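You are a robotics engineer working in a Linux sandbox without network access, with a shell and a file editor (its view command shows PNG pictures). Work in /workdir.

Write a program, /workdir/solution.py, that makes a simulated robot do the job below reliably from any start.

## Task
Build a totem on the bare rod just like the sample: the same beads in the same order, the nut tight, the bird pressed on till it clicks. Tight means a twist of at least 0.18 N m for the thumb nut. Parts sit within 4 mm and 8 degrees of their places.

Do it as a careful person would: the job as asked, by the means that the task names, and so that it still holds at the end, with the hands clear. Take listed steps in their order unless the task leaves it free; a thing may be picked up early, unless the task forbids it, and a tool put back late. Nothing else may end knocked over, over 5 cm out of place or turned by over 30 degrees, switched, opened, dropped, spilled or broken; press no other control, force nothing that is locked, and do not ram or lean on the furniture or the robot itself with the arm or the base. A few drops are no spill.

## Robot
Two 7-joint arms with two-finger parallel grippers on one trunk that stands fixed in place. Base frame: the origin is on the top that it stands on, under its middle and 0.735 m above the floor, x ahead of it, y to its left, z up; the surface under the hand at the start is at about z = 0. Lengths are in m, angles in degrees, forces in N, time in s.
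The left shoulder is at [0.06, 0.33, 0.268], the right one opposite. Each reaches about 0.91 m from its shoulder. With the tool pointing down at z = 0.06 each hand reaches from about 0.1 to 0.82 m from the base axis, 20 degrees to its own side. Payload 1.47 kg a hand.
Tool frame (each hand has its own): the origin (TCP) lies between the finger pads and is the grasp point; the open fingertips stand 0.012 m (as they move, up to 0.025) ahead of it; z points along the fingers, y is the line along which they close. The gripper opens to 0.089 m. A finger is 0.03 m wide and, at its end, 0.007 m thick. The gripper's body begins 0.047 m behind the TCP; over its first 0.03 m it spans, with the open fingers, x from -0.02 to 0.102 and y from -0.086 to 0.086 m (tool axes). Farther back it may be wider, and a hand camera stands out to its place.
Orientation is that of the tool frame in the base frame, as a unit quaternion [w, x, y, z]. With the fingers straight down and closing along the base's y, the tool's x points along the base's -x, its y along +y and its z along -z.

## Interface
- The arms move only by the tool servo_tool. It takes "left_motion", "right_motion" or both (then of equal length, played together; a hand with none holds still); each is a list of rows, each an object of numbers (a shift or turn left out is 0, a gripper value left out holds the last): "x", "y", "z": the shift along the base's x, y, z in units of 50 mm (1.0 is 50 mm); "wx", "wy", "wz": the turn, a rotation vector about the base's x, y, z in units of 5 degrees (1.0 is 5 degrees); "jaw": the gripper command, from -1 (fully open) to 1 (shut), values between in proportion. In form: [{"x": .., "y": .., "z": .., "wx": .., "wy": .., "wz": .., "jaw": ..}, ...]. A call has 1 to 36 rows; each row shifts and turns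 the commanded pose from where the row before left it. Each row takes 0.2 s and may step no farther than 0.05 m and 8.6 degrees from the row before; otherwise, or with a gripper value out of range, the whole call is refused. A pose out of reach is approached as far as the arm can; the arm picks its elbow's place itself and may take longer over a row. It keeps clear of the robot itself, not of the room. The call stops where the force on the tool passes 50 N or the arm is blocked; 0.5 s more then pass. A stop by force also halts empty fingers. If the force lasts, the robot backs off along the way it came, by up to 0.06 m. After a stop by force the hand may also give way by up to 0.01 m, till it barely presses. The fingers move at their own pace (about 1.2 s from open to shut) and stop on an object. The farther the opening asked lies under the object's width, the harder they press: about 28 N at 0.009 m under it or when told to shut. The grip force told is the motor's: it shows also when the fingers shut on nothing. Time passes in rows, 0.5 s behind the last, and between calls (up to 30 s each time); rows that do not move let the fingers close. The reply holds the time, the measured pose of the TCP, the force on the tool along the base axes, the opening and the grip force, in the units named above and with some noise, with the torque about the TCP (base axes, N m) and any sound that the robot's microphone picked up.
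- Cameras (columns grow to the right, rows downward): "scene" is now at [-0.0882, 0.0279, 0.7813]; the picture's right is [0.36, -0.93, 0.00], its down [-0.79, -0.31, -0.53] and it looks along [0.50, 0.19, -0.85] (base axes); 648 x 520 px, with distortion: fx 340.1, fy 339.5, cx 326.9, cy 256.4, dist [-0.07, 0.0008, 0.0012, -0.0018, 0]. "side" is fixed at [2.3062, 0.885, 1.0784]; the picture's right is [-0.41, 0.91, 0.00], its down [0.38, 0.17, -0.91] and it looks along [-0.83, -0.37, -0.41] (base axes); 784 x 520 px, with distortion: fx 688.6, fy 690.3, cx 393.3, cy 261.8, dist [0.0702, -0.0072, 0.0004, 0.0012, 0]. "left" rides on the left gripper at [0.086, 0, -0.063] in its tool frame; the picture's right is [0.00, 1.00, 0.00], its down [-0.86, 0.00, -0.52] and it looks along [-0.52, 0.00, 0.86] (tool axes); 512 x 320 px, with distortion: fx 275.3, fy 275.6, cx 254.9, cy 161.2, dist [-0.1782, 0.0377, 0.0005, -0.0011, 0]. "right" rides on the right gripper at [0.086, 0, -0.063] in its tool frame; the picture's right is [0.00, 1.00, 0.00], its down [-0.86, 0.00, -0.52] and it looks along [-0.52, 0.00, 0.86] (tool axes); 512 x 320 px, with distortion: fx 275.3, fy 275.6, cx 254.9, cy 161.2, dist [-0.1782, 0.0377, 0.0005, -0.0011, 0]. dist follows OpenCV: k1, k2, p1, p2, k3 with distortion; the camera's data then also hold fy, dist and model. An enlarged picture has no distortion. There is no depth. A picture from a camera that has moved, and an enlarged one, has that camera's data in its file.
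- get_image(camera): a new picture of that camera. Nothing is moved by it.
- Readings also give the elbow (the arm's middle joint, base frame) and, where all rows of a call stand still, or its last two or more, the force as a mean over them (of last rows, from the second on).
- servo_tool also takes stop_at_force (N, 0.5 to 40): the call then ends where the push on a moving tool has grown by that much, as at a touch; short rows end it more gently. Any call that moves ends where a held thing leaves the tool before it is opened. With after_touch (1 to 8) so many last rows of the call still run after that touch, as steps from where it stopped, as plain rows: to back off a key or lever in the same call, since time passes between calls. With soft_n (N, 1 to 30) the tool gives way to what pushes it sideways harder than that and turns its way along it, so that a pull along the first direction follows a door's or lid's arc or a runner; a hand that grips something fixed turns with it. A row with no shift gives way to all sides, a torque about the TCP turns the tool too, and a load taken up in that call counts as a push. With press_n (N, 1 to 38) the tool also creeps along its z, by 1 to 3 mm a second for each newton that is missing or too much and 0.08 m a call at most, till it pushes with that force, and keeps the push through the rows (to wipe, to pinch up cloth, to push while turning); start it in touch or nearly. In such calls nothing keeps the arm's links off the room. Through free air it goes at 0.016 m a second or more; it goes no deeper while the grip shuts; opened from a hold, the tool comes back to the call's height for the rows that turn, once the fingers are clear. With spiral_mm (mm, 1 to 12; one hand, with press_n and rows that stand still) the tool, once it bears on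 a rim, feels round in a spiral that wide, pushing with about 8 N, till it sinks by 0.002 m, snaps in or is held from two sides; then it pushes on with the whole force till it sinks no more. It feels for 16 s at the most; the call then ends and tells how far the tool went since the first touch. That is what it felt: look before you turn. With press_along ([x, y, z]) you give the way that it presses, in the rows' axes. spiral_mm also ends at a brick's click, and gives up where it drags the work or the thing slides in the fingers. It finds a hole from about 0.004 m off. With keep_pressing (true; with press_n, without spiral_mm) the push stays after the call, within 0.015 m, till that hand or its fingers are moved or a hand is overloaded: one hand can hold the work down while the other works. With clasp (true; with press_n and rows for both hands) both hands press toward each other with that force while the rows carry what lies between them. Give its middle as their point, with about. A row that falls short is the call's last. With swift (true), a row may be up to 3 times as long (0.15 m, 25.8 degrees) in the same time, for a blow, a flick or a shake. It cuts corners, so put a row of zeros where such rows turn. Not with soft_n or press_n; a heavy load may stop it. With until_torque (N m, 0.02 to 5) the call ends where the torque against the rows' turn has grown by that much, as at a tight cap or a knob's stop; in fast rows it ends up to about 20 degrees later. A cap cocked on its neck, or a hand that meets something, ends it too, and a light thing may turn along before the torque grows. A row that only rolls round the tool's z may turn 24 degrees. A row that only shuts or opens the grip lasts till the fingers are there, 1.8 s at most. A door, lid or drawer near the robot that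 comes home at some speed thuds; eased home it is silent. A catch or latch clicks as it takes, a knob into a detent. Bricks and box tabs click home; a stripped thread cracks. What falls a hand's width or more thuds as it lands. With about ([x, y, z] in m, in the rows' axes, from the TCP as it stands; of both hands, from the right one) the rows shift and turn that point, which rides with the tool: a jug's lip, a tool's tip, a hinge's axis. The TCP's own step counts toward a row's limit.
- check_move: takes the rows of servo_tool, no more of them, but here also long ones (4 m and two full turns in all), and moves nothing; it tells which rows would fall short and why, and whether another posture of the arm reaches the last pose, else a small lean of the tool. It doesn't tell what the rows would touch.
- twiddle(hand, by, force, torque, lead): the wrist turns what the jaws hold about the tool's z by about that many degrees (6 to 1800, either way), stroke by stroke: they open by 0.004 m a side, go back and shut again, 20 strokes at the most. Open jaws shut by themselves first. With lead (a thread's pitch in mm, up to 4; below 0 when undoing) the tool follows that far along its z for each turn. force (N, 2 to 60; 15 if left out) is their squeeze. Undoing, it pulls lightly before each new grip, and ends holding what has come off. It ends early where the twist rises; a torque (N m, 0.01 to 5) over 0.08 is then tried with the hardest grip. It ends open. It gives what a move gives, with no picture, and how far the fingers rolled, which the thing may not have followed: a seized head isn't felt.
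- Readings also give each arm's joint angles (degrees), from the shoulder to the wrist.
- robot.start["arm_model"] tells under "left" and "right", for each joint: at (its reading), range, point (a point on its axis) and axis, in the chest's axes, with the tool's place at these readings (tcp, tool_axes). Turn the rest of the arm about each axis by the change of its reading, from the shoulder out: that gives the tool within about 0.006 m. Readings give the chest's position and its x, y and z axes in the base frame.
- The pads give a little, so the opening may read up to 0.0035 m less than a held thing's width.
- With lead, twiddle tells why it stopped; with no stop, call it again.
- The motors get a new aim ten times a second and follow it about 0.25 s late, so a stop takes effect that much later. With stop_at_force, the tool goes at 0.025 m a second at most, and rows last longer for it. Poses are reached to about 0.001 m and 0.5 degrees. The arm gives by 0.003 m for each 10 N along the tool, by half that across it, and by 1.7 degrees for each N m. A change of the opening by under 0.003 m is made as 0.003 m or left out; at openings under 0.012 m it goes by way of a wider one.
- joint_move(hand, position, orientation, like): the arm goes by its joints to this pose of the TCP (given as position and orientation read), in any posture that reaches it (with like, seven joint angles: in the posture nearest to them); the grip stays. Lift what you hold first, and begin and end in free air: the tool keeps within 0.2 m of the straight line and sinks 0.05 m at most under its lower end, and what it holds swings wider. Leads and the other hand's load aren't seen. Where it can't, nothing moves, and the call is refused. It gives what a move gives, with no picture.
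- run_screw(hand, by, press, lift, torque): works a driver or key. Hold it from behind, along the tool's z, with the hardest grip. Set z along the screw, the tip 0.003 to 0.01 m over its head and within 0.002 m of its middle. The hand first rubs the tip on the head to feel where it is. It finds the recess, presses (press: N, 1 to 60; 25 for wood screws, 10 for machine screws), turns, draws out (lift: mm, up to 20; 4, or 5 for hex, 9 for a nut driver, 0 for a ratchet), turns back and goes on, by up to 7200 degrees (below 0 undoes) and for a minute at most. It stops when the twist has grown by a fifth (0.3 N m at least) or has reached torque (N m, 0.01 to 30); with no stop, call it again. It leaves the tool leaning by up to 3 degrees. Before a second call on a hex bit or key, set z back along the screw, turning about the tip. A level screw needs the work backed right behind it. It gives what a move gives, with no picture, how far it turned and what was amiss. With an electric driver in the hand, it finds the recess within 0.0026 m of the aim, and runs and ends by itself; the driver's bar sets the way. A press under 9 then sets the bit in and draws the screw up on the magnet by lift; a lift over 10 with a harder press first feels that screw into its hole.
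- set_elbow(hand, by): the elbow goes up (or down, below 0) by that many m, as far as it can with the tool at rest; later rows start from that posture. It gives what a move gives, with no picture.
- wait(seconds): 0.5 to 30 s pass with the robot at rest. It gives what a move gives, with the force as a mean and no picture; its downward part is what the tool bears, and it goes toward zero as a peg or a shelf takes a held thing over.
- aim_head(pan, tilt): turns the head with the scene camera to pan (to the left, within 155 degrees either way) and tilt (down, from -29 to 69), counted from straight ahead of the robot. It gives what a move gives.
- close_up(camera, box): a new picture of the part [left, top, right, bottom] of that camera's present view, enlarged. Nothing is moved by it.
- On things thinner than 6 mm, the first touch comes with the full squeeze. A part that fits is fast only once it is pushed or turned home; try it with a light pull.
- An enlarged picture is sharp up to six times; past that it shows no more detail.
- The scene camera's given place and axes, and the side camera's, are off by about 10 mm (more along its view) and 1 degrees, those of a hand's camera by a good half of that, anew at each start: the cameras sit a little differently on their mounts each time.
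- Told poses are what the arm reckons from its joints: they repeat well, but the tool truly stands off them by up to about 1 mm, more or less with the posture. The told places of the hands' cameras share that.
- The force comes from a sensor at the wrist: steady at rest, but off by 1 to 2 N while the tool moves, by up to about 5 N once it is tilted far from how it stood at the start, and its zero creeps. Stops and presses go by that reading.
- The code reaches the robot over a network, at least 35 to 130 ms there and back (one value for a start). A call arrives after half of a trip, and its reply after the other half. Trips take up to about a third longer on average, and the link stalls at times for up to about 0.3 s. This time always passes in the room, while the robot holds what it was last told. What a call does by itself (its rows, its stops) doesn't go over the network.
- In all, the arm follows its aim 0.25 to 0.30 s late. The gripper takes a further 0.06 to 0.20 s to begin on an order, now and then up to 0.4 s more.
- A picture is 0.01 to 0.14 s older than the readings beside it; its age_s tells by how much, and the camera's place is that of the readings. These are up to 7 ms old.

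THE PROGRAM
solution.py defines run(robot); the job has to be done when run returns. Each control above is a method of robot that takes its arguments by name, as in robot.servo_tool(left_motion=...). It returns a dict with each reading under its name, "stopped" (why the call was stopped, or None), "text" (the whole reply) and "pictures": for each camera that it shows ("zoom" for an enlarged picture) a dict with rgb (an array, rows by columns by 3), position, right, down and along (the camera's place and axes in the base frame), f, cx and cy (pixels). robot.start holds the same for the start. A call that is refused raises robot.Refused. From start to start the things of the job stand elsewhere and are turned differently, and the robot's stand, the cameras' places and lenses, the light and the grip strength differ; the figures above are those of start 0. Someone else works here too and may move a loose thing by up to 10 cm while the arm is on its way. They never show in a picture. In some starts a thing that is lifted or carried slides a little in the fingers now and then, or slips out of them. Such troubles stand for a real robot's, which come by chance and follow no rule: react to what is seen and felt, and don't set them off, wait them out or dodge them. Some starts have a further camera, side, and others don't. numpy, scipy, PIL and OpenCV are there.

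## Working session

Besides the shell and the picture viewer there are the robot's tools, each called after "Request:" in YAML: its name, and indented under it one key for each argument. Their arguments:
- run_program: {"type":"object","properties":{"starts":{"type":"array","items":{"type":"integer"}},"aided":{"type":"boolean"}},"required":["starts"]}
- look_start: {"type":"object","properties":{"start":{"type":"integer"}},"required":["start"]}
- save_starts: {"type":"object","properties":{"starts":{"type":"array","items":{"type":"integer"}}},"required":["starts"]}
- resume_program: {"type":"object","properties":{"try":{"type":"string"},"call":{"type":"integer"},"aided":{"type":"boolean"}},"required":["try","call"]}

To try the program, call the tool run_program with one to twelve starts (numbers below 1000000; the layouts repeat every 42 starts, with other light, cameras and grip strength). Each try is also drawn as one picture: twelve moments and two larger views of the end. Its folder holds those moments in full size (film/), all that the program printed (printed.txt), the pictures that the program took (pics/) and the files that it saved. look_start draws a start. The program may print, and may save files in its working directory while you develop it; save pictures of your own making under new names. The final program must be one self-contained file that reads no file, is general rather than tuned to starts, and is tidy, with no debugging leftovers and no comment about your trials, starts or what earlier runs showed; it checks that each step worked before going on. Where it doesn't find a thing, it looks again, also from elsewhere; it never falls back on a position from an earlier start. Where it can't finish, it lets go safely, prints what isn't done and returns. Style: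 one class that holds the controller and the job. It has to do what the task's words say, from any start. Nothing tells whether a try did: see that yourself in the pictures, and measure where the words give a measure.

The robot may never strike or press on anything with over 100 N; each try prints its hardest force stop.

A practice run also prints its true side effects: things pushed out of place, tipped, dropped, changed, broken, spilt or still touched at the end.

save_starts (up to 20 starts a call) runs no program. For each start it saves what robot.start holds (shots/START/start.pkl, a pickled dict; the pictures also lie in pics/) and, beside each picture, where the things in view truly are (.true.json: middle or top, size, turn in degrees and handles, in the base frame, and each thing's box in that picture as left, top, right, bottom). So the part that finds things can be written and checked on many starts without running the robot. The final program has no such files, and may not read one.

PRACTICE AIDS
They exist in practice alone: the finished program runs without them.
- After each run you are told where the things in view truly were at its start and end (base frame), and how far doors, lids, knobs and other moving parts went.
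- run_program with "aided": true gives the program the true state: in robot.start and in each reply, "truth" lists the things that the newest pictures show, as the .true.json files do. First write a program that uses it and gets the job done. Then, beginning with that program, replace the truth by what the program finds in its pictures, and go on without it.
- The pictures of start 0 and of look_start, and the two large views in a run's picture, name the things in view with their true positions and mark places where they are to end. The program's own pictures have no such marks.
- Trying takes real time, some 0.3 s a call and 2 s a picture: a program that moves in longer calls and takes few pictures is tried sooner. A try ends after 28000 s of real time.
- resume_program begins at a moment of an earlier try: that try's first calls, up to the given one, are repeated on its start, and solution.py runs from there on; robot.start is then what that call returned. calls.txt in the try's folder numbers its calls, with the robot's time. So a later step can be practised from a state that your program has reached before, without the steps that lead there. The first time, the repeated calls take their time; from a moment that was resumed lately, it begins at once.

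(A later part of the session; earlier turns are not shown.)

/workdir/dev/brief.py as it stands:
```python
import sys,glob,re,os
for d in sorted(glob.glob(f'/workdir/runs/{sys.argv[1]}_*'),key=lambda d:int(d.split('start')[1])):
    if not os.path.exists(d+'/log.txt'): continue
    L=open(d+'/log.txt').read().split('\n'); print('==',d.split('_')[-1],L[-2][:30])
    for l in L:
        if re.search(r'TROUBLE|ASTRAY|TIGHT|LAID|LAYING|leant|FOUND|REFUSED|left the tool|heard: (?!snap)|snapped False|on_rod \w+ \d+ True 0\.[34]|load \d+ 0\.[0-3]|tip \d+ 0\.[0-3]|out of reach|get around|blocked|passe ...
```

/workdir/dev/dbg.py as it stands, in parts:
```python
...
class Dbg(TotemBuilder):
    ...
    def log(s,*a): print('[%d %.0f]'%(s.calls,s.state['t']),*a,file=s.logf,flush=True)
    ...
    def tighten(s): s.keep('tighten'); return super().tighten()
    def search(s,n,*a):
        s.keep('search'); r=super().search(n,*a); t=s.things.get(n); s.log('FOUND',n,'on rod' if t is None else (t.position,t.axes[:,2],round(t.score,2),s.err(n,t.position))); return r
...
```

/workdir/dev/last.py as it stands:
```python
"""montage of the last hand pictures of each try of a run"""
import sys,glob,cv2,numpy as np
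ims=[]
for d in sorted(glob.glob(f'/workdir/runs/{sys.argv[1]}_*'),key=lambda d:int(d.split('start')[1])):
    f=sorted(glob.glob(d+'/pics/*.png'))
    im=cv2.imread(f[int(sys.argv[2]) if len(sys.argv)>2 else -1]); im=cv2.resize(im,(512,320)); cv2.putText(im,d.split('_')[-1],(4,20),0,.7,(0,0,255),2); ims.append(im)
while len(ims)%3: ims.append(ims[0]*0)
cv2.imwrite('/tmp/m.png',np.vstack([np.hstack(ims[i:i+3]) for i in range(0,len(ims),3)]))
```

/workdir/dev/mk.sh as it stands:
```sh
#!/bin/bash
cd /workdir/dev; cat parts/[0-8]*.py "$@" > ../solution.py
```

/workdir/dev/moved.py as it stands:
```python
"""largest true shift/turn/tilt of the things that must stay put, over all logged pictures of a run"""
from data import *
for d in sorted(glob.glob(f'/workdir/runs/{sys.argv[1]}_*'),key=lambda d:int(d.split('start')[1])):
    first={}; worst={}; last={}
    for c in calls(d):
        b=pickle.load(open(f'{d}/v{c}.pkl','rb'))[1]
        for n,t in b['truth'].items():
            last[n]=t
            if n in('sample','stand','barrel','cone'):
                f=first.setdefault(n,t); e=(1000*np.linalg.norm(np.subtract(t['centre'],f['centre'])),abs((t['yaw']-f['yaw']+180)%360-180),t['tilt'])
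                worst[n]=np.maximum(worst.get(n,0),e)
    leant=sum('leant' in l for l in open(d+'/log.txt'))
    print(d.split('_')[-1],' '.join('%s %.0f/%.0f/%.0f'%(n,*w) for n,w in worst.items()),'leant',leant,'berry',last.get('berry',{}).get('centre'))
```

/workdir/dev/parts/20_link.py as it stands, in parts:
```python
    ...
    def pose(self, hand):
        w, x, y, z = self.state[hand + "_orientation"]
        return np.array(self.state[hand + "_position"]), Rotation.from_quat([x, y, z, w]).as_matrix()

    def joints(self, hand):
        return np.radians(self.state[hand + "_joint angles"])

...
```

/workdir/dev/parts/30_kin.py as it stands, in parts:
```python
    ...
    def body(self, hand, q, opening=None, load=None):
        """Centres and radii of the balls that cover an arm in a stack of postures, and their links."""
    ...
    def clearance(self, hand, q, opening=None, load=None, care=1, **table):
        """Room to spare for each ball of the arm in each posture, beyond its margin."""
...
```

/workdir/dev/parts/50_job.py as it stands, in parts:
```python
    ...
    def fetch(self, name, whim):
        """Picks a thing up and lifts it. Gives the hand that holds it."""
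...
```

Request:
resume_program:
  try: "049_start72"
  call: 73
  aided: true

```text
start 72: the program ran to its end; ended at 220 s after 67 calls; force stops 0; side effects: none; picture: runs/051_start72/film.png
truly, at the start (base frame, m): totem stand middle [0.477, 0.156, 0.144], turned 42.0 degrees; ball bead middle [0.639, 0.199, 0.02], turned -114.0 degrees; saucer bead middle [0.668, 0.302, 0.009], turned 41.0 degrees; melon bead middle [0.466, 0.342, 0.018], turned -114.0 degrees; drum bead middle [0.332, 0.071, 0.015], turned -14.0 degrees; diamond bead middle [0.388, 0.259, 0.015], turned 163.0 degrees; bell bead middle [0.755, 0.268, 0.017], turned 163.0 degrees; berry bead middle [0.557, 0.286, 0.014], turned 40.0 degrees; thumb nut middle [0.625, 0.074, 0.007], turned 14.0 degrees; bird finial middle [0.434, 0.027, 0.012], turned -58.0 degrees; sample totem middle [0.344, 0.432, 0.163], turned 62.0 degrees; cone bead middle [0.495, -0.014, 0.016], turned 45.0 degrees; barrel bead middle [0.361, -0.021, 0.023], turned 45.0 degrees
truly, at the end (base frame, m): totem stand middle [0.477, 0.156, 0.144], turned 42.0 degrees; ball bead middle [0.477, 0.156, 0.065], turned -112.0 degrees; saucer bead middle [0.667, 0.304, 0.009], turned 42.0 degrees; melon bead middle [0.466, 0.342, 0.018], turned -114.0 degrees; drum bead middle [0.332, 0.071, 0.015], turned -14.0 degrees; diamond bead middle [0.388, 0.259, 0.015], turned 163.0 degrees; bell bead middle [0.76, 0.267, 0.017], turned 166.0 degrees; berry bead middle [0.557, 0.286, 0.014], turned 40.0 degrees; thumb nut middle [0.625, 0.074, 0.007], turned 14.0 degrees; bird finial middle [0.434, 0.027, 0.012], turned -58.0 degrees; cone bead middle [0.495, -0.014, 0.016], turned 45.0 degrees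; sample totem middle [0.344, 0.432, 0.163], turned 62.0 degrees; barrel bead middle [0.361, -0.021, 0.023], turned 45.0 degrees
The ball: no hand could get around it.
The ball: no hand could get around it.
```

```bash
cd /workdir/dev; cut -c1-200 ../runs/051_start72/log.txt
```

```text
[73 111] ==== CKPT ball cpu 0
[73 111] ==== CKPT search cpu 0
[81 119]   on_rod ball 81 False 0.01 [0.9 1.3 0.3]
[83 120]   on_rod ball 83 False 0.01 [0.9 1.1 0.2]
[83 120]   confirm diamond 83 False 0.22 err [ 1.7  0.6 -0. ] tilt 0
[83 120] FOUND ball (array([0.718 , 0.2882, 0.0237]), array([-0.0318, -0.6135,  0.789 ]), np.float64(0.81), 'err [ 1.  -0.8 -0.3] tilt 39')
[83 120] ==== CKPT nudge cpu 2
[83 120] NUDGE ball [0.718  0.2882 0.0237]
[84 123]    servo l [0.6083, 0.133, 0.2539] F [-0.2, 0.2, 0.7] T [-0.03, -0.03, 0.0] o 0.0 23.0  
[85 125]    joint l [0.685, 0.2291, 0.1703] F [-0.6, 0.0, 0.3] T [-0.01, -0.1, 0.0] o 0.0 22.4  
[86 126]    joint l [0.7382, 0.323, 0.1097] F [-0.4, 0.0, 0.6] T [0.0, -0.06, -0.01] o 0.0 23.0  
[87 130]    servo l [0.7369, 0.3216, 0.0282] F [-0.4, 0.1, 0.5] T [-0.03, -0.07, 0.0] o 0.0 22.8  
[88 134]    servo l [0.7209, 0.2914, 0.0309] F [-0.3, 0.4, 0.2] T [-0.03, -0.06, 0.0] o 0.0 23.1  
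[89 135]    servo l [0.7204, 0.2919, 0.1106] F [-0.3, 0.4, -0.1] T [-0.07, -0.04, -0.01] o 0.0 22.8  
[89 135] TROUBLE no hand could get around it
[89 135] ==== CKPT search cpu 2
[91 138]   on_rod ball 91 False 0.01 [-0.   0.2 -0. ]
[93 139]   on_rod ball 93 False 0.01 [-0.1  0.3  0.3]
[95 141]   on_rod ball 95 False 0.01 [-0.6 -0.2  1.3]
[98 146]   on_rod ball 98 False 0.02 [-0.2  0.6 -1. ]
[98 146] FOUND ball (array([0.7128, 0.2552, 0.0231]), array([0.0131, 0.9767, 0.214 ]), np.float64(0.73), 'err [1.8 1.2 0.1] tilt 102')
[98 146] ==== CKPT nudge cpu 6
[98 146] NUDGE ball [0.7128 0.2552 0.0231]
[99 149]    servo l [0.7306, 0.3605, 0.254] F [-0.3, 0.0, 0.5] T [-0.03, -0.06, -0.02] o 0.0 22.1  
[100 151]    joint l [0.7231, 0.2933, 0.1092] F [0.1, 0.1, 0.7] T [-0.04, -0.02, -0.02] o 0.0 22.9  
[101 155]    servo l [0.7232, 0.2944, 0.0291] F [-0.6, -0.1, 0.5] T [-0.02, -0.1, 0.01] o 0.0 22.4  
[102 160]    servo l [0.7137, 0.2573, 0.0298] F [0.2, 0.2, 0.6] T [-0.01, -0.01, 0.0] o 0.0 22.4  
[103 161]    servo l [0.7133, 0.2581, 0.1093] F [-0.7, 0.2, 0.0] T [-0.03, -0.11, 0.0] o 0.0 22.4  
[103 161] TROUBLE no hand could get around it
[103 161] ==== CKPT search cpu 6
[105 163]   on_rod ball 105 False 0.01 [-0.5  0.7  1.1]
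[107 164]   on_rod ball 107 False 0.01 [ 0.4  0.5 -0.5]
[109 166]   on_rod ball 109 False 0.01 [-0.1 -0.2  0.2]
[112 172]   on_rod ball 112 False 0.03 [-0.3  0.3  0. ]
[112 172] FOUND ball (array([0.7032, 0.2237, 0.0232]), array([0.2023, 0.9466, 0.251 ]), np.float64(0.65), 'err [1.2 0.7 0.2] tilt 102')
[115 180] approach ball left tilt 0 cpu 0
[116 180]   confirm ball 116 False 0.36 err [1.4 1.  0.2] tilt 102
[124 189]   load 124 0.78 slide -0.3 turn 0.7 o 0.0461 17.4 err [ 1.2  2.1 -1.8] tilt 102
[124 189] ==== CKPT thread cpu 10
[130 197]   load 130 0.73 slide 1.0 turn 2.1 o 0.0461 17.0 err [-2.3 -1.5  1.8] tilt 179
[130 197]   tip 128 0.75 [ 0.6 -0.2 -1.1] lean 79 err [ 1.5 -0.2 -1. ] REL(tool) [ 3.8  1.9 -2.4]
[133 200]    servo l [0.482, 0.1605, 0.3097] F [-1.3, -0.1, 1.8] T [0.17, -0.14, 0.14] o 0.0461 17.2 stopped in row 6 (left hand): FORCE 
[134 202]    servo l [0.482, 0.1605, 0.3097] F [-1.2, -0.2, 2.2] T [0.16, -0.13, 0.15] o 0.0461 16.9 stopped in row 4 (left hand): FORCE 
[135 210]    servo l [0.4797, 0.1583, 0.2768] F [-1.3, 0.1, 2.1] T [0.17, -0.16, 0.18] o 0.0461 16.5 stopped in row 2 (left hand): it sank and bears again, or is held from two sides; the commanded pos
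[136 211]    servo l [0.4793, 0.1585, 0.2763] F [-1.3, 0.0, 0.6] T [0.16, -0.14, 0.15] o 0.0461 17.6 stopped in row 2 (left hand): FORCE 
[137 218]   let go, above seat 64 lean 79 F [-1.9  0.5  0.8]
[140 220]   on_rod ball 140 True 0.78 [ 0.2 -0.3  1.2]
```

```bash
cd /workdir/dev; cat > r_x.py <<'EOF'
class X(Dbg):
    def command(s,c,**a):
        r=super().command(c,**a); q=s.joints('left'); R=s.pose('left')[1]
        cl=s.clearance('left',q[None],care=0,work='stand')[0]; link=s.body('left',q[None])[2]
        s.log(c[:5],np.degrees(q).round(),'yaw %.0f'%np.degrees(np.arctan2(R[1,1],R[0,1])),'room %.0f link %d'%(1000*cl[link<6].min(),link[cl[link<6].argmin()]),r['left_elbow'])
        return r
def run(robot):
    s=X(robot,'/workdir/runs/049_start74/532_tighten.ckpt')
    s.tighten()
EOF
./mk.sh dbg.py r_x.py
```

```text
(no output)
```

Request:
resume_program:
  try: "049_start74"
  call: 532
  aided: true

```text
start 74: the program ran to its end; ended at 975 s after 52 calls; force stops 0; side effects: none; picture: runs/052_start74/film.png
truly, at the start (base frame, m): totem stand middle [0.205, 0.251, 0.144], turned -6.0 degrees; ball bead middle [0.138, 0.062, 0.02], turned -37.0 degrees; saucer bead middle [0.201, 0.529, 0.009], turned -27.0 degrees; melon bead middle [0.252, 0.396, 0.018], turned -71.0 degrees; drum bead middle [0.427, 0.056, 0.015], turned -56.0 degrees; diamond bead middle [0.427, 0.31, 0.015], turned -170.0 degrees; bell bead middle [0.443, 0.616, 0.017], turned 176.0 degrees; berry bead middle [0.383, 0.415, 0.014], turned 46.0 degrees; thumb nut middle [0.535, 0.625, 0.007], turned -50.0 degrees; bird finial middle [0.46, 0.462, 0.012], turned 45.0 degrees; cone bead middle [0.46, 0.24, 0.016], turned 90.0 degrees; sample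 totem middle [0.051, 0.483, 0.163], turned 98.0 degrees
truly, at the end (base frame, m): totem stand middle [0.205, 0.251, 0.144], turned -6.0 degrees; ball bead middle [0.205, 0.25, 0.065], turned -157.0 degrees; saucer bead middle [0.203, 0.251, 0.094], turned 2.0 degrees; melon bead middle [0.204, 0.252, 0.121], turned -76.0 degrees; drum bead middle [0.204, 0.251, 0.154], turned 68.0 degrees; diamond bead middle [0.205, 0.25, 0.184], turned 52.0 degrees; bell bead middle [0.204, 0.252, 0.216], turned -60.0 degrees; berry bead middle [0.204, 0.251, 0.246], turned -58.0 degrees; thumb nut middle [0.205, 0.251, 0.267], turned 179.0 degrees; bird finial middle [0.446, 0.447, 0.012], turned -5.0 degrees; barrel bead middle [0.37, 0.14, 0.023], turned 90.0 degrees; sample totem middle [0.051, 0.483, 0.163], turned 98.0 degrees; cone bead middle [0.46, 0.24, 0.016], turned 90.0 degrees
```

```bash
cd /workdir/dev; grep -v "   twidd" ../runs/052_start74/log.txt | cut -c1-120 | (head -16; echo ...; tail -5); grep -c leant ../runs/052_start74/log.txt
```

```text
[532 707] ==== CKPT tighten cpu 0
[533 708] servo [  32.  -62.   -0.  136.   -1.  104. -129.] yaw 110 room 44 link 1 [-0.1371, 0.4531, 0.4539]
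[534 710] joint [ 17. -63.   5. 138.   4. 104. -50.] yaw -160 room 65 link 1 [-0.167, 0.394, 0.4502]
[535 713] joint [  0. -64.  12. 139.  11. 104.  28.] yaw -70 room 65 link 1 [-0.18, 0.321, 0.444]
[536 716] servo [  2. -69.  14. 151.  13.  97.  28.] yaw -70 room 66 link 1 [-0.195, 0.3238, 0.4219]
[537 716] servo [  1. -69.  14. 151.  13.  97.  28.] yaw -70 room 66 link 1 [-0.195, 0.3238, 0.4219]
[538 724] twidd [ 38. -66.  -5. 151.  -4.  95. -44.] yaw -170 room 33 link 1 [-0.1318, 0.4861, 0.4329]
[539 728] servo [  1. -69.  14. 151.  13.  97.  28.] yaw -70 room 66 link 1 [-0.1961, 0.323, 0.4211]
[540 735] twidd [ 38. -66.  -5. 151.  -4.  95. -44.] yaw -170 room 32 link 1 [-0.1319, 0.486, 0.433]
[541 738] servo [  1. -69.  14. 151.  13.  97.  28.] yaw -70 room 66 link 1 [-0.195, 0.323, 0.421]
[542 746] twidd [ 38. -66.  -4. 152.  -4.  95. -44.] yaw -170 room 33 link 1 [-0.1322, 0.4863, 0.433]
[543 750] servo [  1. -69.  14. 151.  13.  97.  28.] yaw -70 room 66 link 1 [-0.196, 0.3231, 0.42]
[544 757] twidd [ 38. -66.  -5. 152.  -4.  95. -44.] yaw -170 room 33 link 1 [-0.1331, 0.486, 0.4329]
[545 760] servo [  1. -69.  14. 151.  13.  97.  28.] yaw -70 room 66 link 1 [-0.1951, 0.3231, 0.4211]
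[546 768] twidd [ 38. -66.  -5. 152.  -4.  95. -44.] yaw -170 room 33 link 1 [-0.1321, 0.4849, 0.4339]
[547 771] servo [  1. -69.  14. 151.  13.  97.  28.] yaw -70 room 66 link 1 [-0.196, 0.323, 0.4199]
...
0
```

```bash
cd /workdir/dev; ls ../runs | tail -3; tail -4 ../runs/052_start74/log.txt | cut -c1-200; grep -n "def nudge\|def settle\|def spot_costs\|whim" parts/*.py; sed -n '338,350p' ../runs/049_start72/log.txt | cut -c1-200; ls ../runs/049_start72/*.ckpt | grep -E "/(680|695)_"
```

```text
050_start74
051_start72
052_start74
[582 973]    twidd l [0.2049, 0.2506, 0.2846] F [1.0, 0.2, 0.4] T [-0.03, 0.13, 0.02] o 0.0454 0.1 the twist at the wrist rose to the torque asked for ['fingers rolled: 31.0', 'strokes: 2', 'stopped: 
[582 973] twidd [  5. -69.  12. 152.  11.  96.  22.] yaw -79 room 70 link 1 [-0.1939, 0.34, 0.4219]
[583 974] servo [  5. -69.  12. 152.  11.  96.  22.] yaw -79 room 70 link 1 [-0.1939, 0.34, 0.4219]
[584 975] servo [  4. -62.  10. 137.   9. 105.  22.] yaw -79 room 69 link 1 [-0.1741, 0.336, 0.4509]
parts/30_kin.py:102:    def settle(self, hand, q):
parts/50_job.py:143:    def approach(self, name, whim):
parts/50_job.py:146:        whim (0 to 2) leaves the heading to chance, so that a new attempt differs from the last one.
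parts/50_job.py:153:            plan = [(places + 0.08 * self.UP, R), (places, R)], self.dice.uniform(0, whim, len(R))
parts/50_job.py:165:    def fetch(self, name, whim):
parts/50_job.py:168:        hand = self.approach(name, whim)
parts/50_job.py:223:    def spot_costs(self, spots, ignored=None):
parts/50_job.py:228:    def nudge(self, name):
parts/50_job.py:431:                hand = self.fetch(name, whim=2 * (attempt > 1))
[680 788] ==== CKPT bird cpu 76
[683 795] approach bird left tilt 0 cpu 0
[692 803]   load 692 0.75 slide -0.0 turn 0.2 o 0.0621 17.0 err [ 1.4 -0.1  0.2] tilt 84
[694 806] LAYING bird 0
[695 809] ==== CKPT search cpu 77
[697 811]   on_rod bird 697 False 0.00 [0. 0. 0.]
[699 813]   on_rod bird 699 False 0.00 [0. 0. 0.]
[699 813] FOUND bird (array([0.3846, 0.0353, 0.0128]), array([-0.9897, -0.0751,  0.1219]), np.float64(0.7), 'err [ 1.6 -0.7  0.8] tilt 84')
[699 813] TROUBLE it is out of reach
[699 813] ==== CKPT search cpu 78
[701 816]   on_rod bird 701 False 0.00 [0. 0. 0.]
[703 817]   on_rod bird 703 False 0.00 [0. 0. 0.]
[703 817] FOUND bird (array([0.3853, 0.0348, 0.0128]), array([-0.9916, -0.0434,  0.1219]), np.float64(0.61), 'err [ 2.3 -1.2  0.8] tilt 84')
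../runs/049_start72/680_bird.ckpt
../runs/049_start72/695_search.ckpt
```

```bash
cd /workdir/dev; cat > r_x.py <<'EOF'
def run(robot):
    s=Dbg(robot,'/workdir/runs/049_start72/695_search.ckpt')
    for k in range(6):
        try:
            s.search('bird',s.astray); s.fetch('bird',0); break
        except RuntimeError as e: print(e)
EOF
./mk.sh dbg.py r_x.py
```

```text
(no output)
```

Request:
resume_program:
  try: "049_start72"
  call: 695
  aided: true

```text
start 72: the program ran to its end; ended at 849 s after 15 calls; force stops 0; side effects: totem bird is still touched; picture: runs/053_start72/film.png
truly, at the start (base frame, m): totem stand middle [0.477, 0.156, 0.144], turned 42.0 degrees; ball bead middle [0.639, 0.199, 0.02], turned -114.0 degrees; saucer bead middle [0.668, 0.302, 0.009], turned 41.0 degrees; melon bead middle [0.466, 0.342, 0.018], turned -114.0 degrees; drum bead middle [0.332, 0.071, 0.015], turned -14.0 degrees; diamond bead middle [0.388, 0.259, 0.015], turned 163.0 degrees; bell bead middle [0.755, 0.268, 0.017], turned 163.0 degrees; berry bead middle [0.557, 0.286, 0.014], turned 40.0 degrees; thumb nut middle [0.625, 0.074, 0.007], turned 14.0 degrees; bird finial middle [0.434, 0.027, 0.012], turned -58.0 degrees; sample totem middle [0.344, 0.432, 0.163], turned 62.0 degrees; cone bead middle [0.495, -0.014, 0.016], turned 45.0 degrees; barrel bead middle [0.361, -0.021, 0.023], turned 45.0 degrees
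truly, at the end (base frame, m):
```

```bash
cd /workdir/dev; grep -v on_rod ../runs/053_start72/log.txt | cut -c1-170
```

```text
[695 830] ==== CKPT search cpu 0
[699 834] FOUND bird (array([0.3959, 0.0397, 0.0128]), array([-0.9789, -0.1639,  0.1219]), np.float64(0.69), 'err [-38.1  12.7 -79.2] tilt 84')
[701 840] TIGHT bird [ 44.   4.  -3. 134.   0.  41.  51.]
[701 840] approach bird left tilt -0 cpu 0
[710 849]   load 710 0.80 slide 0.2 turn 0.1 o 0.0621 17.6 err [-38.9  13.1   0.1] tilt 84
```

```bash
cd /workdir/dev; ./mk.sh dbg.py r_all.py; python -c "import ast;ast.parse(open('../solution.py').read())"; tail -2 ../solution.py
```

```text
        s.keep('nudge'); v=s.verbose; s.verbose=True; s.log('NUDGE',n,s.things[n].position); super().nudge(n); s.verbose=v
def run(robot): Dbg(robot).work()
```

Request:
run_program:
  starts: [75,76,77,78,79,80,81,82,83]
  aided: true

```text
start 75: the program ran to its end; ended at 719 s after 379 calls; force stops 0; side effects: none; picture: runs/054_start75/film.png
truly, at the start (base frame, m): totem stand middle [0.411, 0.187, 0.144], turned -81.0 degrees; ball bead middle [0.576, -0.044, 0.02], turned -62.0 degrees; saucer bead middle [0.436, 0.319, 0.009], turned -18.0 degrees; melon bead middle [0.311, 0.334, 0.018], turned -76.0 degrees; drum bead middle [0.497, -0.187, 0.015], turned 111.0 degrees; diamond bead middle [0.436, 0.01, 0.015], turned -69.0 degrees; bell bead middle [0.58, 0.381, 0.017], turned -115.0 degrees; berry bead middle [0.343, 0.064, 0.014], turned 93.0 degrees; thumb nut middle [0.305, 0.158, 0.007], turned -86.0 degrees; bird finial middle [0.592, 0.247, 0.012], turned 15.0 degrees; barrel bead middle [0.47, -0.06, 0.023], turned 90.0 degrees; cone bead middle [0.56, 0.04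, 0.016], turned 90.0 degrees; sample totem middle [0.18, 0.188, 0.163], turned 116.0 degrees
truly, at the end (base frame, m): totem stand middle [0.411, 0.187, 0.144], turned -81.0 degrees; ball bead middle [0.41, 0.187, 0.065], turned 68.0 degrees; saucer bead middle [0.411, 0.187, 0.094], turned -53.0 degrees; melon bead middle [0.41, 0.187, 0.121], turned -24.0 degrees; drum bead middle [0.411, 0.186, 0.154], turned 157.0 degrees; diamond bead middle [0.41, 0.187, 0.184], turned -7.0 degrees; bell bead middle [0.411, 0.186, 0.216], turned -109.0 degrees; berry bead middle [0.411, 0.187, 0.246], turned 123.0 degrees; thumb nut middle [0.411, 0.187, 0.267], turned 164.0 degrees; bird finial middle [0.41, 0.187, 0.303], turned -20.0 degrees

start 76: the program ran to its end; ended at 708 s after 374 calls; force stops 0; side effects: none; picture: runs/054_start76/film.png
truly, at the start (base frame, m): totem stand middle [0.416, 0.178, 0.144], turned -144.0 degrees; ball bead middle [0.407, -0.112, 0.02], turned -41.0 degrees; saucer bead middle [0.514, 0.297, 0.009], turned -76.0 degrees; melon bead middle [0.649, 0.139, 0.018], turned 106.0 degrees; drum bead middle [0.453, 0.038, 0.015], turned 65.0 degrees; diamond bead middle [0.3, 0.094, 0.015], turned -32.0 degrees; bell bead middle [0.55, 0.091, 0.017], turned -4.0 degrees; berry bead middle [0.583, 0.228, 0.014], turned -88.0 degrees; thumb nut middle [0.479, -0.096, 0.007], turned 7.0 degrees; bird finial middle [0.601, 0.009, 0.012], turned -123.0 degrees; barrel bead middle [0.361, -0.021, 0.023], turned 45.0 degrees; sample totem middle [0.297, 0.402, 0.163], turned 33.0 degrees; cone bead middle [0.495, -0.014, 0.016], turned 45.0 degrees
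truly, at the end (base frame, m): totem stand middle [0.416, 0.178, 0.144], turned -144.0 degrees; ball bead middle [0.417, 0.178, 0.065], turned 120.0 degrees; saucer bead middle [0.415, 0.178, 0.094], turned -91.0 degrees; melon bead middle [0.416, 0.178, 0.121], turned -178.0 degrees; drum bead middle [0.416, 0.177, 0.154], turned 137.0 degrees; diamond bead middle [0.416, 0.177, 0.184], turned 20.0 degrees; bell bead middle [0.416, 0.178, 0.216], turned 5.0 degrees; berry bead middle [0.416, 0.177, 0.246], turned -99.0 degrees; thumb nut middle [0.416, 0.178, 0.267], turned -20.0 degrees; bird finial middle [0.417, 0.178, 0.303], turned -179.0 degrees; sample totem middle [0.297, 0.402, 0.163], turned 33.0 degrees

start 77: the program ran to its end; ended at 751 s after 393 calls; force stops 0; side effects: none; picture: runs/054_start77/film.png
truly, at the start (base frame, m): totem stand middle [0.41, 0.226, 0.144], turned 144.0 degrees; ball bead middle [0.241, -0.073, 0.02], turned 31.0 degrees; saucer bead middle [0.582, 0.293, 0.009], turned 16.0 degrees; melon bead middle [0.312, 0.15, 0.018], turned 147.0 degrees; drum bead middle [0.253, 0.058, 0.015], turned -76.0 degrees; diamond bead middle [0.412, 0.033, 0.015], turned 46.0 degrees; bell bead middle [0.486, 0.111, 0.017], turned -146.0 degrees; berry bead middle [0.347, 0.073, 0.014], turned -156.0 degrees; thumb nut middle [0.784, 0.192, 0.007], turned -129.0 degrees; bird finial middle [0.585, 0.063, 0.012], turned 133.0 degrees; sample totem middle [0.312, 0.4, 0.163], turned 18.0 degrees; cone bead middle [0.495, -0.014, 0.016], turned 45.0 degrees; barrel bead middle [0.361, -0.021, 0.023], turned 45.0 degrees
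truly, at the end (base frame, m): totem stand middle [0.41, 0.226, 0.144], turned 144.0 degrees; ball bead middle [0.409, 0.227, 0.065], turned -139.0 degrees; saucer bead middle [0.409, 0.226, 0.094], turned -99.0 degrees; melon bead middle [0.41, 0.226, 0.121], turned 148.0 degrees; drum bead middle [0.41, 0.227, 0.154], turned 2.0 degrees; diamond bead middle [0.41, 0.226, 0.184], turned 74.0 degrees; bell bead middle [0.409, 0.226, 0.216], turned -112.0 degrees; berry bead middle [0.409, 0.227, 0.246], turned -120.0 degrees; thumb nut middle [0.41, 0.226, 0.267], turned 46.0 degrees; bird finial middle [0.411, 0.227, 0.303], turned -160.0 degrees; sample totem middle [0.312, 0.4, 0.163], turned 18.0 degrees

start 78: the program ran to its end; ended at 746 s after 388 calls; force stops 0; side effects: none; picture: runs/054_start78/film.png
truly, at the start (base frame, m): totem stand middle [0.496, 0.134, 0.144], turned -139.0 degrees; ball bead middle [0.466, -0.094, 0.02], turned -103.0 degrees; saucer bead middle [0.619, 0.201, 0.009], turned 112.0 degrees; melon bead middle [0.57, 0.302, 0.018], turned -6.0 degrees; drum bead middle [0.34, 0.075, 0.015], turned 111.0 degrees; diamond bead middle [0.309, 0.161, 0.015], turned 154.0 degrees; bell bead middle [0.736, 0.182, 0.017], turned 57.0 degrees; berry bead middle [0.41, 0.246, 0.014], turned -179.0 degrees; thumb nut middle [0.411, 0.026, 0.007], turned -103.0 degrees; bird finial middle [0.302, -0.133, 0.012], turned 23.0 degrees; sample totem middle [0.362, 0.389, 0.163], turned 62.0 degrees; cone bead middle [0.495, -0.014, 0.016], turned 45.0 degrees; barrel bead middle [0.361, -0.021, 0.023], turned 45.0 degrees
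truly, at the end (base frame, m): totem stand middle [0.496, 0.134, 0.144], turned -139.0 degrees; ball bead middle [0.497, 0.133, 0.065], turned -138.0 degrees; saucer bead middle [0.495, 0.134, 0.094], turned 122.0 degrees; melon bead middle [0.495, 0.133, 0.121], turned 72.0 degrees; drum bead middle [0.495, 0.134, 0.154], turned 71.0 degrees; diamond bead middle [0.496, 0.133, 0.184], turned 174.0 degrees; bell bead middle [0.496, 0.134, 0.216], turned 1.0 degrees; berry bead middle [0.495, 0.133, 0.246], turned 42.0 degrees; thumb nut middle [0.496, 0.134, 0.267], turned -140.0 degrees; bird finial middle [0.497, 0.133, 0.303], turned 161.0 degrees; sample totem middle [0.362, 0.389, 0.163], turned 62.0 degrees

start 79: the program ran to its end; ended at 719 s after 391 calls; force stops 0; side effects: none; picture: runs/054_start79/film.png
truly, at the start (base frame, m): totem stand middle [0.453, 0.116, 0.144], turned 122.0 degrees; ball bead middle [0.614, 0.083, 0.02], turned 42.0 degrees; saucer bead middle [0.544, 0.277, 0.009], turned 117.0 degrees; melon bead middle [0.624, 0.222, 0.018], turned -24.0 degrees; drum bead middle [0.293, 0.184, 0.015], turned -99.0 degrees; diamond bead middle [0.168, 0.137, 0.015], turned 45.0 degrees; bell bead middle [0.712, 0.148, 0.017], turned 180.0 degrees; berry bead middle [0.625, 0.357, 0.014], turned 151.0 degrees; thumb nut middle [0.746, 0.236, 0.007], turned 45.0 degrees; bird finial middle [0.425, 0.286, 0.012], turned -26.0 degrees; barrel bead middle [0.361, -0.021, 0.023], turned 45.0 degrees; sample totem middle [0.308, 0.403, 0.163], turned 21.0 degrees; cone bead middle [0.495, -0.014, 0.016], turned 45.0 degrees
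truly, at the end (base frame, m): totem stand middle [0.453, 0.116, 0.144], turned 122.0 degrees; ball bead middle [0.453, 0.117, 0.065], turned 121.0 degrees; saucer bead middle [0.453, 0.117, 0.094], turned 121.0 degrees; melon bead middle [0.453, 0.116, 0.121], turned 41.0 degrees; drum bead middle [0.453, 0.117, 0.154], turned -106.0 degrees; diamond bead middle [0.454, 0.117, 0.184], turned 162.0 degrees; bell bead middle [0.452, 0.116, 0.216], turned 123.0 degrees; berry bead middle [0.452, 0.117, 0.246], turned 123.0 degrees; thumb nut middle [0.453, 0.116, 0.267], turned -55.0 degrees; bird finial middle [0.452, 0.117, 0.303], turned -19.0 degrees; sample totem middle [0.308, 0.403, 0.163], turned 21.0 degrees

start 80: the program ran to its end; ended at 707 s after 373 calls; force stops 0; side effects: none; picture: runs/054_start80/film.png
truly, at the start (base frame, m): totem stand middle [0.387, 0.067, 0.144], turned 53.0 degrees; ball bead middle [0.254, -0.189, 0.02], turned 16.0 degrees; saucer bead middle [0.558, 0.136, 0.009], turned 12.0 degrees; melon bead middle [0.299, 0.173, 0.018], turned 148.0 degrees; drum bead middle [0.333, -0.042, 0.015], turned -69.0 degrees; diamond bead middle [0.24, 0.033, 0.015], turned 172.0 degrees; bell bead middle [0.501, -0.049, 0.017], turned -93.0 degrees; berry bead middle [0.373, 0.219, 0.014], turned -116.0 degrees; thumb nut middle [0.45, -0.152, 0.007], turned -147.0 degrees; bird finial middle [0.489, 0.286, 0.012], turned -13.0 degrees; barrel bead middle [0.29, -0.092, 0.023], turned 45.0 degrees; cone bead middle [0.424, -0.085, 0.016], turned 45.0 degrees; sample totem middle [0.385, 0.414, 0.163], turned 44.0 degrees
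truly, at the end (base frame, m): totem stand middle [0.387, 0.068, 0.144], turned 53.0 degrees; ball bead middle [0.387, 0.069, 0.065], turned 115.0 degrees; saucer bead middle [0.386, 0.068, 0.094], turned 27.0 degrees; melon bead middle [0.386, 0.068, 0.121], turned 23.0 degrees; drum bead middle [0.387, 0.067, 0.154], turned -82.0 degrees; diamond bead middle [0.388, 0.068, 0.184], turned -169.0 degrees; bell bead middle [0.386, 0.068, 0.216], turned 7.0 degrees; berry bead middle [0.386, 0.067, 0.246], turned 157.0 degrees; thumb nut middle [0.387, 0.068, 0.267], turned -158.0 degrees; bird finial middle [0.386, 0.068, 0.303], turned -40.0 degrees; sample totem middle [0.385, 0.414, 0.163], turned 44.0 degrees

start 81: the program ran to its end; ended at 776 s after 387 calls; force stops 0; side effects: none; picture: runs/054_start81/film.png
truly, at the start (base frame, m): totem stand middle [0.368, 0.102, 0.144], turned -46.0 degrees; ball bead middle [0.341, -0.19, 0.02], turned 157.0 degrees; saucer bead middle [0.515, 0.218, 0.009], turned -40.0 degrees; melon bead middle [0.567, 0.094, 0.018], turned -174.0 degrees; drum bead middle [0.33, 0.265, 0.015], turned 131.0 degrees; diamond bead middle [0.087, 0.079, 0.015], turned -148.0 degrees; bell bead middle [0.675, 0.13, 0.017], turned 22.0 degrees; berry bead middle [0.467, 0.023, 0.014], turned 143.0 degrees; thumb nut middle [0.244, -0.009, 0.007], turned -103.0 degrees; bird finial middle [0.568, -0.056, 0.012], turned -162.0 degrees; sample totem middle [0.433, 0.353, 0.163], turned 49.0 degrees; cone bead middle [0.424, -0.085, 0.016], turned 45.0 degrees; barrel bead middle [0.29, -0.092, 0.023], turned 45.0 degrees
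truly, at the end (base frame, m): totem stand middle [0.368, 0.102, 0.144], turned -46.0 degrees; ball bead middle [0.368, 0.102, 0.065], turned 139.0 degrees; saucer bead middle [0.368, 0.101, 0.094], turned -49.0 degrees; melon bead middle [0.368, 0.102, 0.121], turned -79.0 degrees; drum bead middle [0.368, 0.102, 0.154], turned 114.0 degrees; diamond bead middle [0.369, 0.103, 0.184], turned -67.0 degrees; bell bead middle [0.368, 0.101, 0.216], turned 5.0 degrees; berry bead middle [0.368, 0.102, 0.246], turned 143.0 degrees; thumb nut middle [0.368, 0.102, 0.267], turned -95.0 degrees; bird finial middle [0.369, 0.102, 0.303], turned -179.0 degrees

start 82: the program ran to its end; ended at 752 s after 395 calls; force stops 0; side effects: none; picture: runs/054_start82/film.png
truly, at the start (base frame, m): totem stand middle [0.504, 0.158, 0.144], turned 40.0 degrees; ball bead middle [0.384, -0.19, 0.02], turned -23.0 degrees; saucer bead middle [0.627, 0.221, 0.009], turned 46.0 degrees; melon bead middle [0.434, 0.069, 0.018], turned -36.0 degrees; drum bead middle [0.371, 0.132, 0.015], turned -117.0 degrees; diamond bead middle [0.591, 0.362, 0.015], turned 126.0 degrees; bell bead middle [0.689, 0.287, 0.017], turned 107.0 degrees; berry bead middle [0.568, 0.266, 0.014], turned 13.0 degrees; thumb nut middle [0.357, 0.273, 0.007], turned 47.0 degrees; bird finial middle [0.622, 0.083, 0.012], turned -67.0 degrees; sample totem middle [0.397, 0.442, 0.163], turned 15.0 degrees; cone bead middle [0.495, -0.014, 0.016], turned 45.0 degrees; barrel bead middle [0.361, -0.021, 0.023], turned 45.0 degrees
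truly, at the end (base frame, m): totem stand middle [0.504, 0.158, 0.144], turned 40.0 degrees; ball bead middle [0.504, 0.158, 0.065], turned 137.0 degrees; saucer bead middle [0.504, 0.158, 0.094], turned 94.0 degrees; melon bead middle [0.505, 0.158, 0.121], turned 4.0 degrees; drum bead middle [0.505, 0.158, 0.154], turned -61.0 degrees; diamond bead middle [0.504, 0.158, 0.184], turned 119.0 degrees; bell bead middle [0.504, 0.158, 0.216], turned 144.0 degrees; berry bead middle [0.504, 0.158, 0.246], turned -37.0 degrees; thumb nut middle [0.504, 0.158, 0.267], turned -65.0 degrees; bird finial middle [0.503, 0.158, 0.303], turned -17.0 degrees; sample totem middle [0.397, 0.442, 0.163], turned 15.0 degrees

start 83: the program ran to its end; ended at 762 s after 389 calls; force stops 0; side effects: none; picture: runs/054_start83/film.png
truly, at the start (base frame, m): totem stand middle [0.474, 0.163, 0.144], turned 45.0 degrees; ball bead middle [0.24, 0.07, 0.02], turned -118.0 degrees; saucer bead middle [0.537, 0.389, 0.009], turned 68.0 degrees; melon bead middle [0.415, 0.039, 0.018], turned -13.0 degrees; drum bead middle [0.55, 0.272, 0.015], turned 53.0 degrees; diamond bead middle [0.611, 0.208, 0.015], turned -37.0 degrees; bell bead middle [0.678, 0.252, 0.017], turned -66.0 degrees; berry bead middle [0.382, 0.29, 0.014], turned -165.0 degrees; thumb nut middle [0.696, 0.14, 0.007], turned -166.0 degrees; bird finial middle [0.567, 0.078, 0.012], turned -102.0 degrees; sample totem middle [0.309, 0.407, 0.163], turned 33.0 degrees; barrel bead middle [0.361, -0.021, 0.023], turned 45.0 degrees; cone bead middle [0.495, -0.014, 0.016], turned 45.0 degrees
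truly, at the end (base frame, m): totem stand middle [0.474, 0.163, 0.144], turned 45.0 degrees; ball bead middle [0.475, 0.162, 0.065], turned 177.0 degrees; saucer bead middle [0.475, 0.163, 0.094], turned -18.0 degrees; melon bead middle [0.474, 0.164, 0.121], turned -26.0 degrees; drum bead middle [0.474, 0.163, 0.154], turned 97.0 degrees; diamond bead middle [0.474, 0.162, 0.184], turned -39.0 degrees; bell bead middle [0.473, 0.162, 0.216], turned -82.0 degrees; berry bead middle [0.474, 0.164, 0.246], turned 95.0 degrees; thumb nut middle [0.474, 0.163, 0.267], turned 165.0 degrees; bird finial middle [0.475, 0.163, 0.303], turned -140.0 degrees; sample totem middle [0.309, 0.407, 0.163], turned 33.0 degrees
```

```bash
cd /workdir/dev; python brief.py 054; python moved.py 054; grep -h "snapped\|pressed" ../runs/054_*/log.txt | cut -c1-90 | tr '\n' ';'; echo; grep -h "rose to the torque" ../runs/054_*/log.txt | cut -c1-110; for d in ../runs/054_*; do echo $d $(cat $d/printed.txt | tr '\n' ' ' | cut -c1-300); done; python last.py 054
```

```text
== start75 [379 719] end cpu 41
   [285 402]   on_rod nut 285 True 0.46 [-0.5 -0.1  6.7]
== start76 [374 708] end cpu 41
== start77 [393 751] end cpu 43
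== start78 [388 746] end cpu 48
== start79 [391 719] end cpu 40
   [31 57] ASTRAY [-88. -57.  55.  80.  35.  91.  72.] [-78. -45.  62.  82.  19.  86.  82.]
   [41 72] ASTRAY [-89. -56.  56.  83.  31.  94. -21.] [-75. -37.  65.  85.   8.  87.  -5.]
== start80 [373 707] end cpu 39
== start81 [387 776] end cpu 49
== start82 [395 752] end cpu 56
== start83 [389 762] end cpu 52
start75 stand 0/0/0 barrel 0/0/0 cone 0/0/0 sample 0/0/0 leant 0 berry [0.411, 0.187, 0.246]
start76 stand 0/0/0 barrel 0/0/0 sample 0/0/0 cone 0/0/0 leant 0 berry [0.416, 0.177, 0.246]
start77 stand 0/0/0 sample 0/0/0 cone 0/0/0 barrel 0/0/0 leant 0 berry [0.409, 0.227, 0.246]
start78 stand 0/0/0 sample 0/0/0 cone 0/0/0 barrel 0/0/0 leant 0 berry [0.495, 0.133, 0.246]
start79 stand 0/0/0 barrel 0/0/0 sample 0/0/0 cone 0/0/0 leant 0 berry [0.452, 0.117, 0.246]
start80 stand 1/0/0 barrel 0/0/0 cone 0/0/0 sample 0/0/0 leant 0 berry [0.386, 0.067, 0.246]
start81 stand 0/0/0 sample 0/0/0 cone 0/0/0 barrel 0/0/0 leant 0 berry [0.368, 0.102, 0.246]
start82 stand 0/0/0 sample 0/0/0 cone 0/0/0 barrel 0/0/0 leant 0 berry [0.504, 0.158, 0.246]
start83 stand 0/0/0 sample 0/0/0 barrel 0/0/0 cone 0/0/0 leant 0 berry [0.474, 0.164, 0.246]
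[373 710]   pressed 1.6 [-1.8  3.3 20. ] True;[376 713] snapped True;[368 699]   pressed 3.3 [ 0.8 -0.6 21. ] True;[371 702] snapped True;[387 743]   pressed 1.9 [ 1.5 -1.5 18.1] True;[390 745] snapped True;[381 735]   pressed 3.1 [ 2.1 -1.1 21.2] True;[384 738] snapped True;[385 712]   pressed 1.5 [-1.3  0.6 18.7] True;[388 715] snapped True;[366 698]   pressed 1.5 [ 0.9  3.5 17.7] True;[369 701] snapped True;[380 765]   pressed 2.9 [ 4.6  0.6 16.3] True;[383 769] snapped True;[388 742]   pressed 1.5 [-2.1  1.9 18.7] True;[391 745] snapped True;[382 751]   pressed 3.2 [-0.3 -4.6 17. ] True;[385 754] snapped True;
[334 667]    twidd l [0.411, 0.187, 0.2857] F [-0.4, 0.2, -0.1] T [-0.02, -0.07, -0.02] o 0.0435 0.0 the twist
[328 657]    twidd l [0.4156, 0.1778, 0.2857] F [0.1, -0.1, 1.0] T [0.0, 0.01, -0.01] o 0.0428 0.0 the twist a
[344 693]    twidd l [0.4098, 0.2261, 0.286] F [0.6, -0.5, 0.1] T [0.08, 0.08, -0.01] o 0.0429 0.0 the twist a
[340 686]    twidd l [0.4957, 0.1339, 0.2853] F [0.1, 0.4, 0.7] T [-0.05, 0.02, -0.03] o 0.0435 0.1 the twist 
[347 673]    twidd l [0.4528, 0.1164, 0.2863] F [-0.2, -0.3, 0.0] T [0.06, -0.01, 0.01] o 0.0428 0.1 the twist
[326 655]    twidd l [0.3865, 0.067, 0.2856] F [0.1, 0.1, 0.2] T [-0.03, 0.04, 0.01] o 0.0435 0.2 the twist at
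[342 705]    twidd l [0.3686, 0.1022, 0.2858] F [0.4, 0.2, 0.1] T [-0.03, 0.07, 0.0] o 0.0441 0.1 the twist at
[350 699]    twidd l [0.5043, 0.1578, 0.2848] F [0.3, -0.4, -0.1] T [0.07, 0.04, 0.0] o 0.0436 0.1 the twist a
[337 694]    twidd l [0.4734, 0.1626, 0.2858] F [-0.3, 0.0, 0.1] T [-0.02, -0.06, -0.02] o 0.0429 0.1 the twis
../runs/054_start75
../runs/054_start76
../runs/054_start77
../runs/054_start78
../runs/054_start79
../runs/054_start80
../runs/054_start81
../runs/054_start82
../runs/054_start83
```

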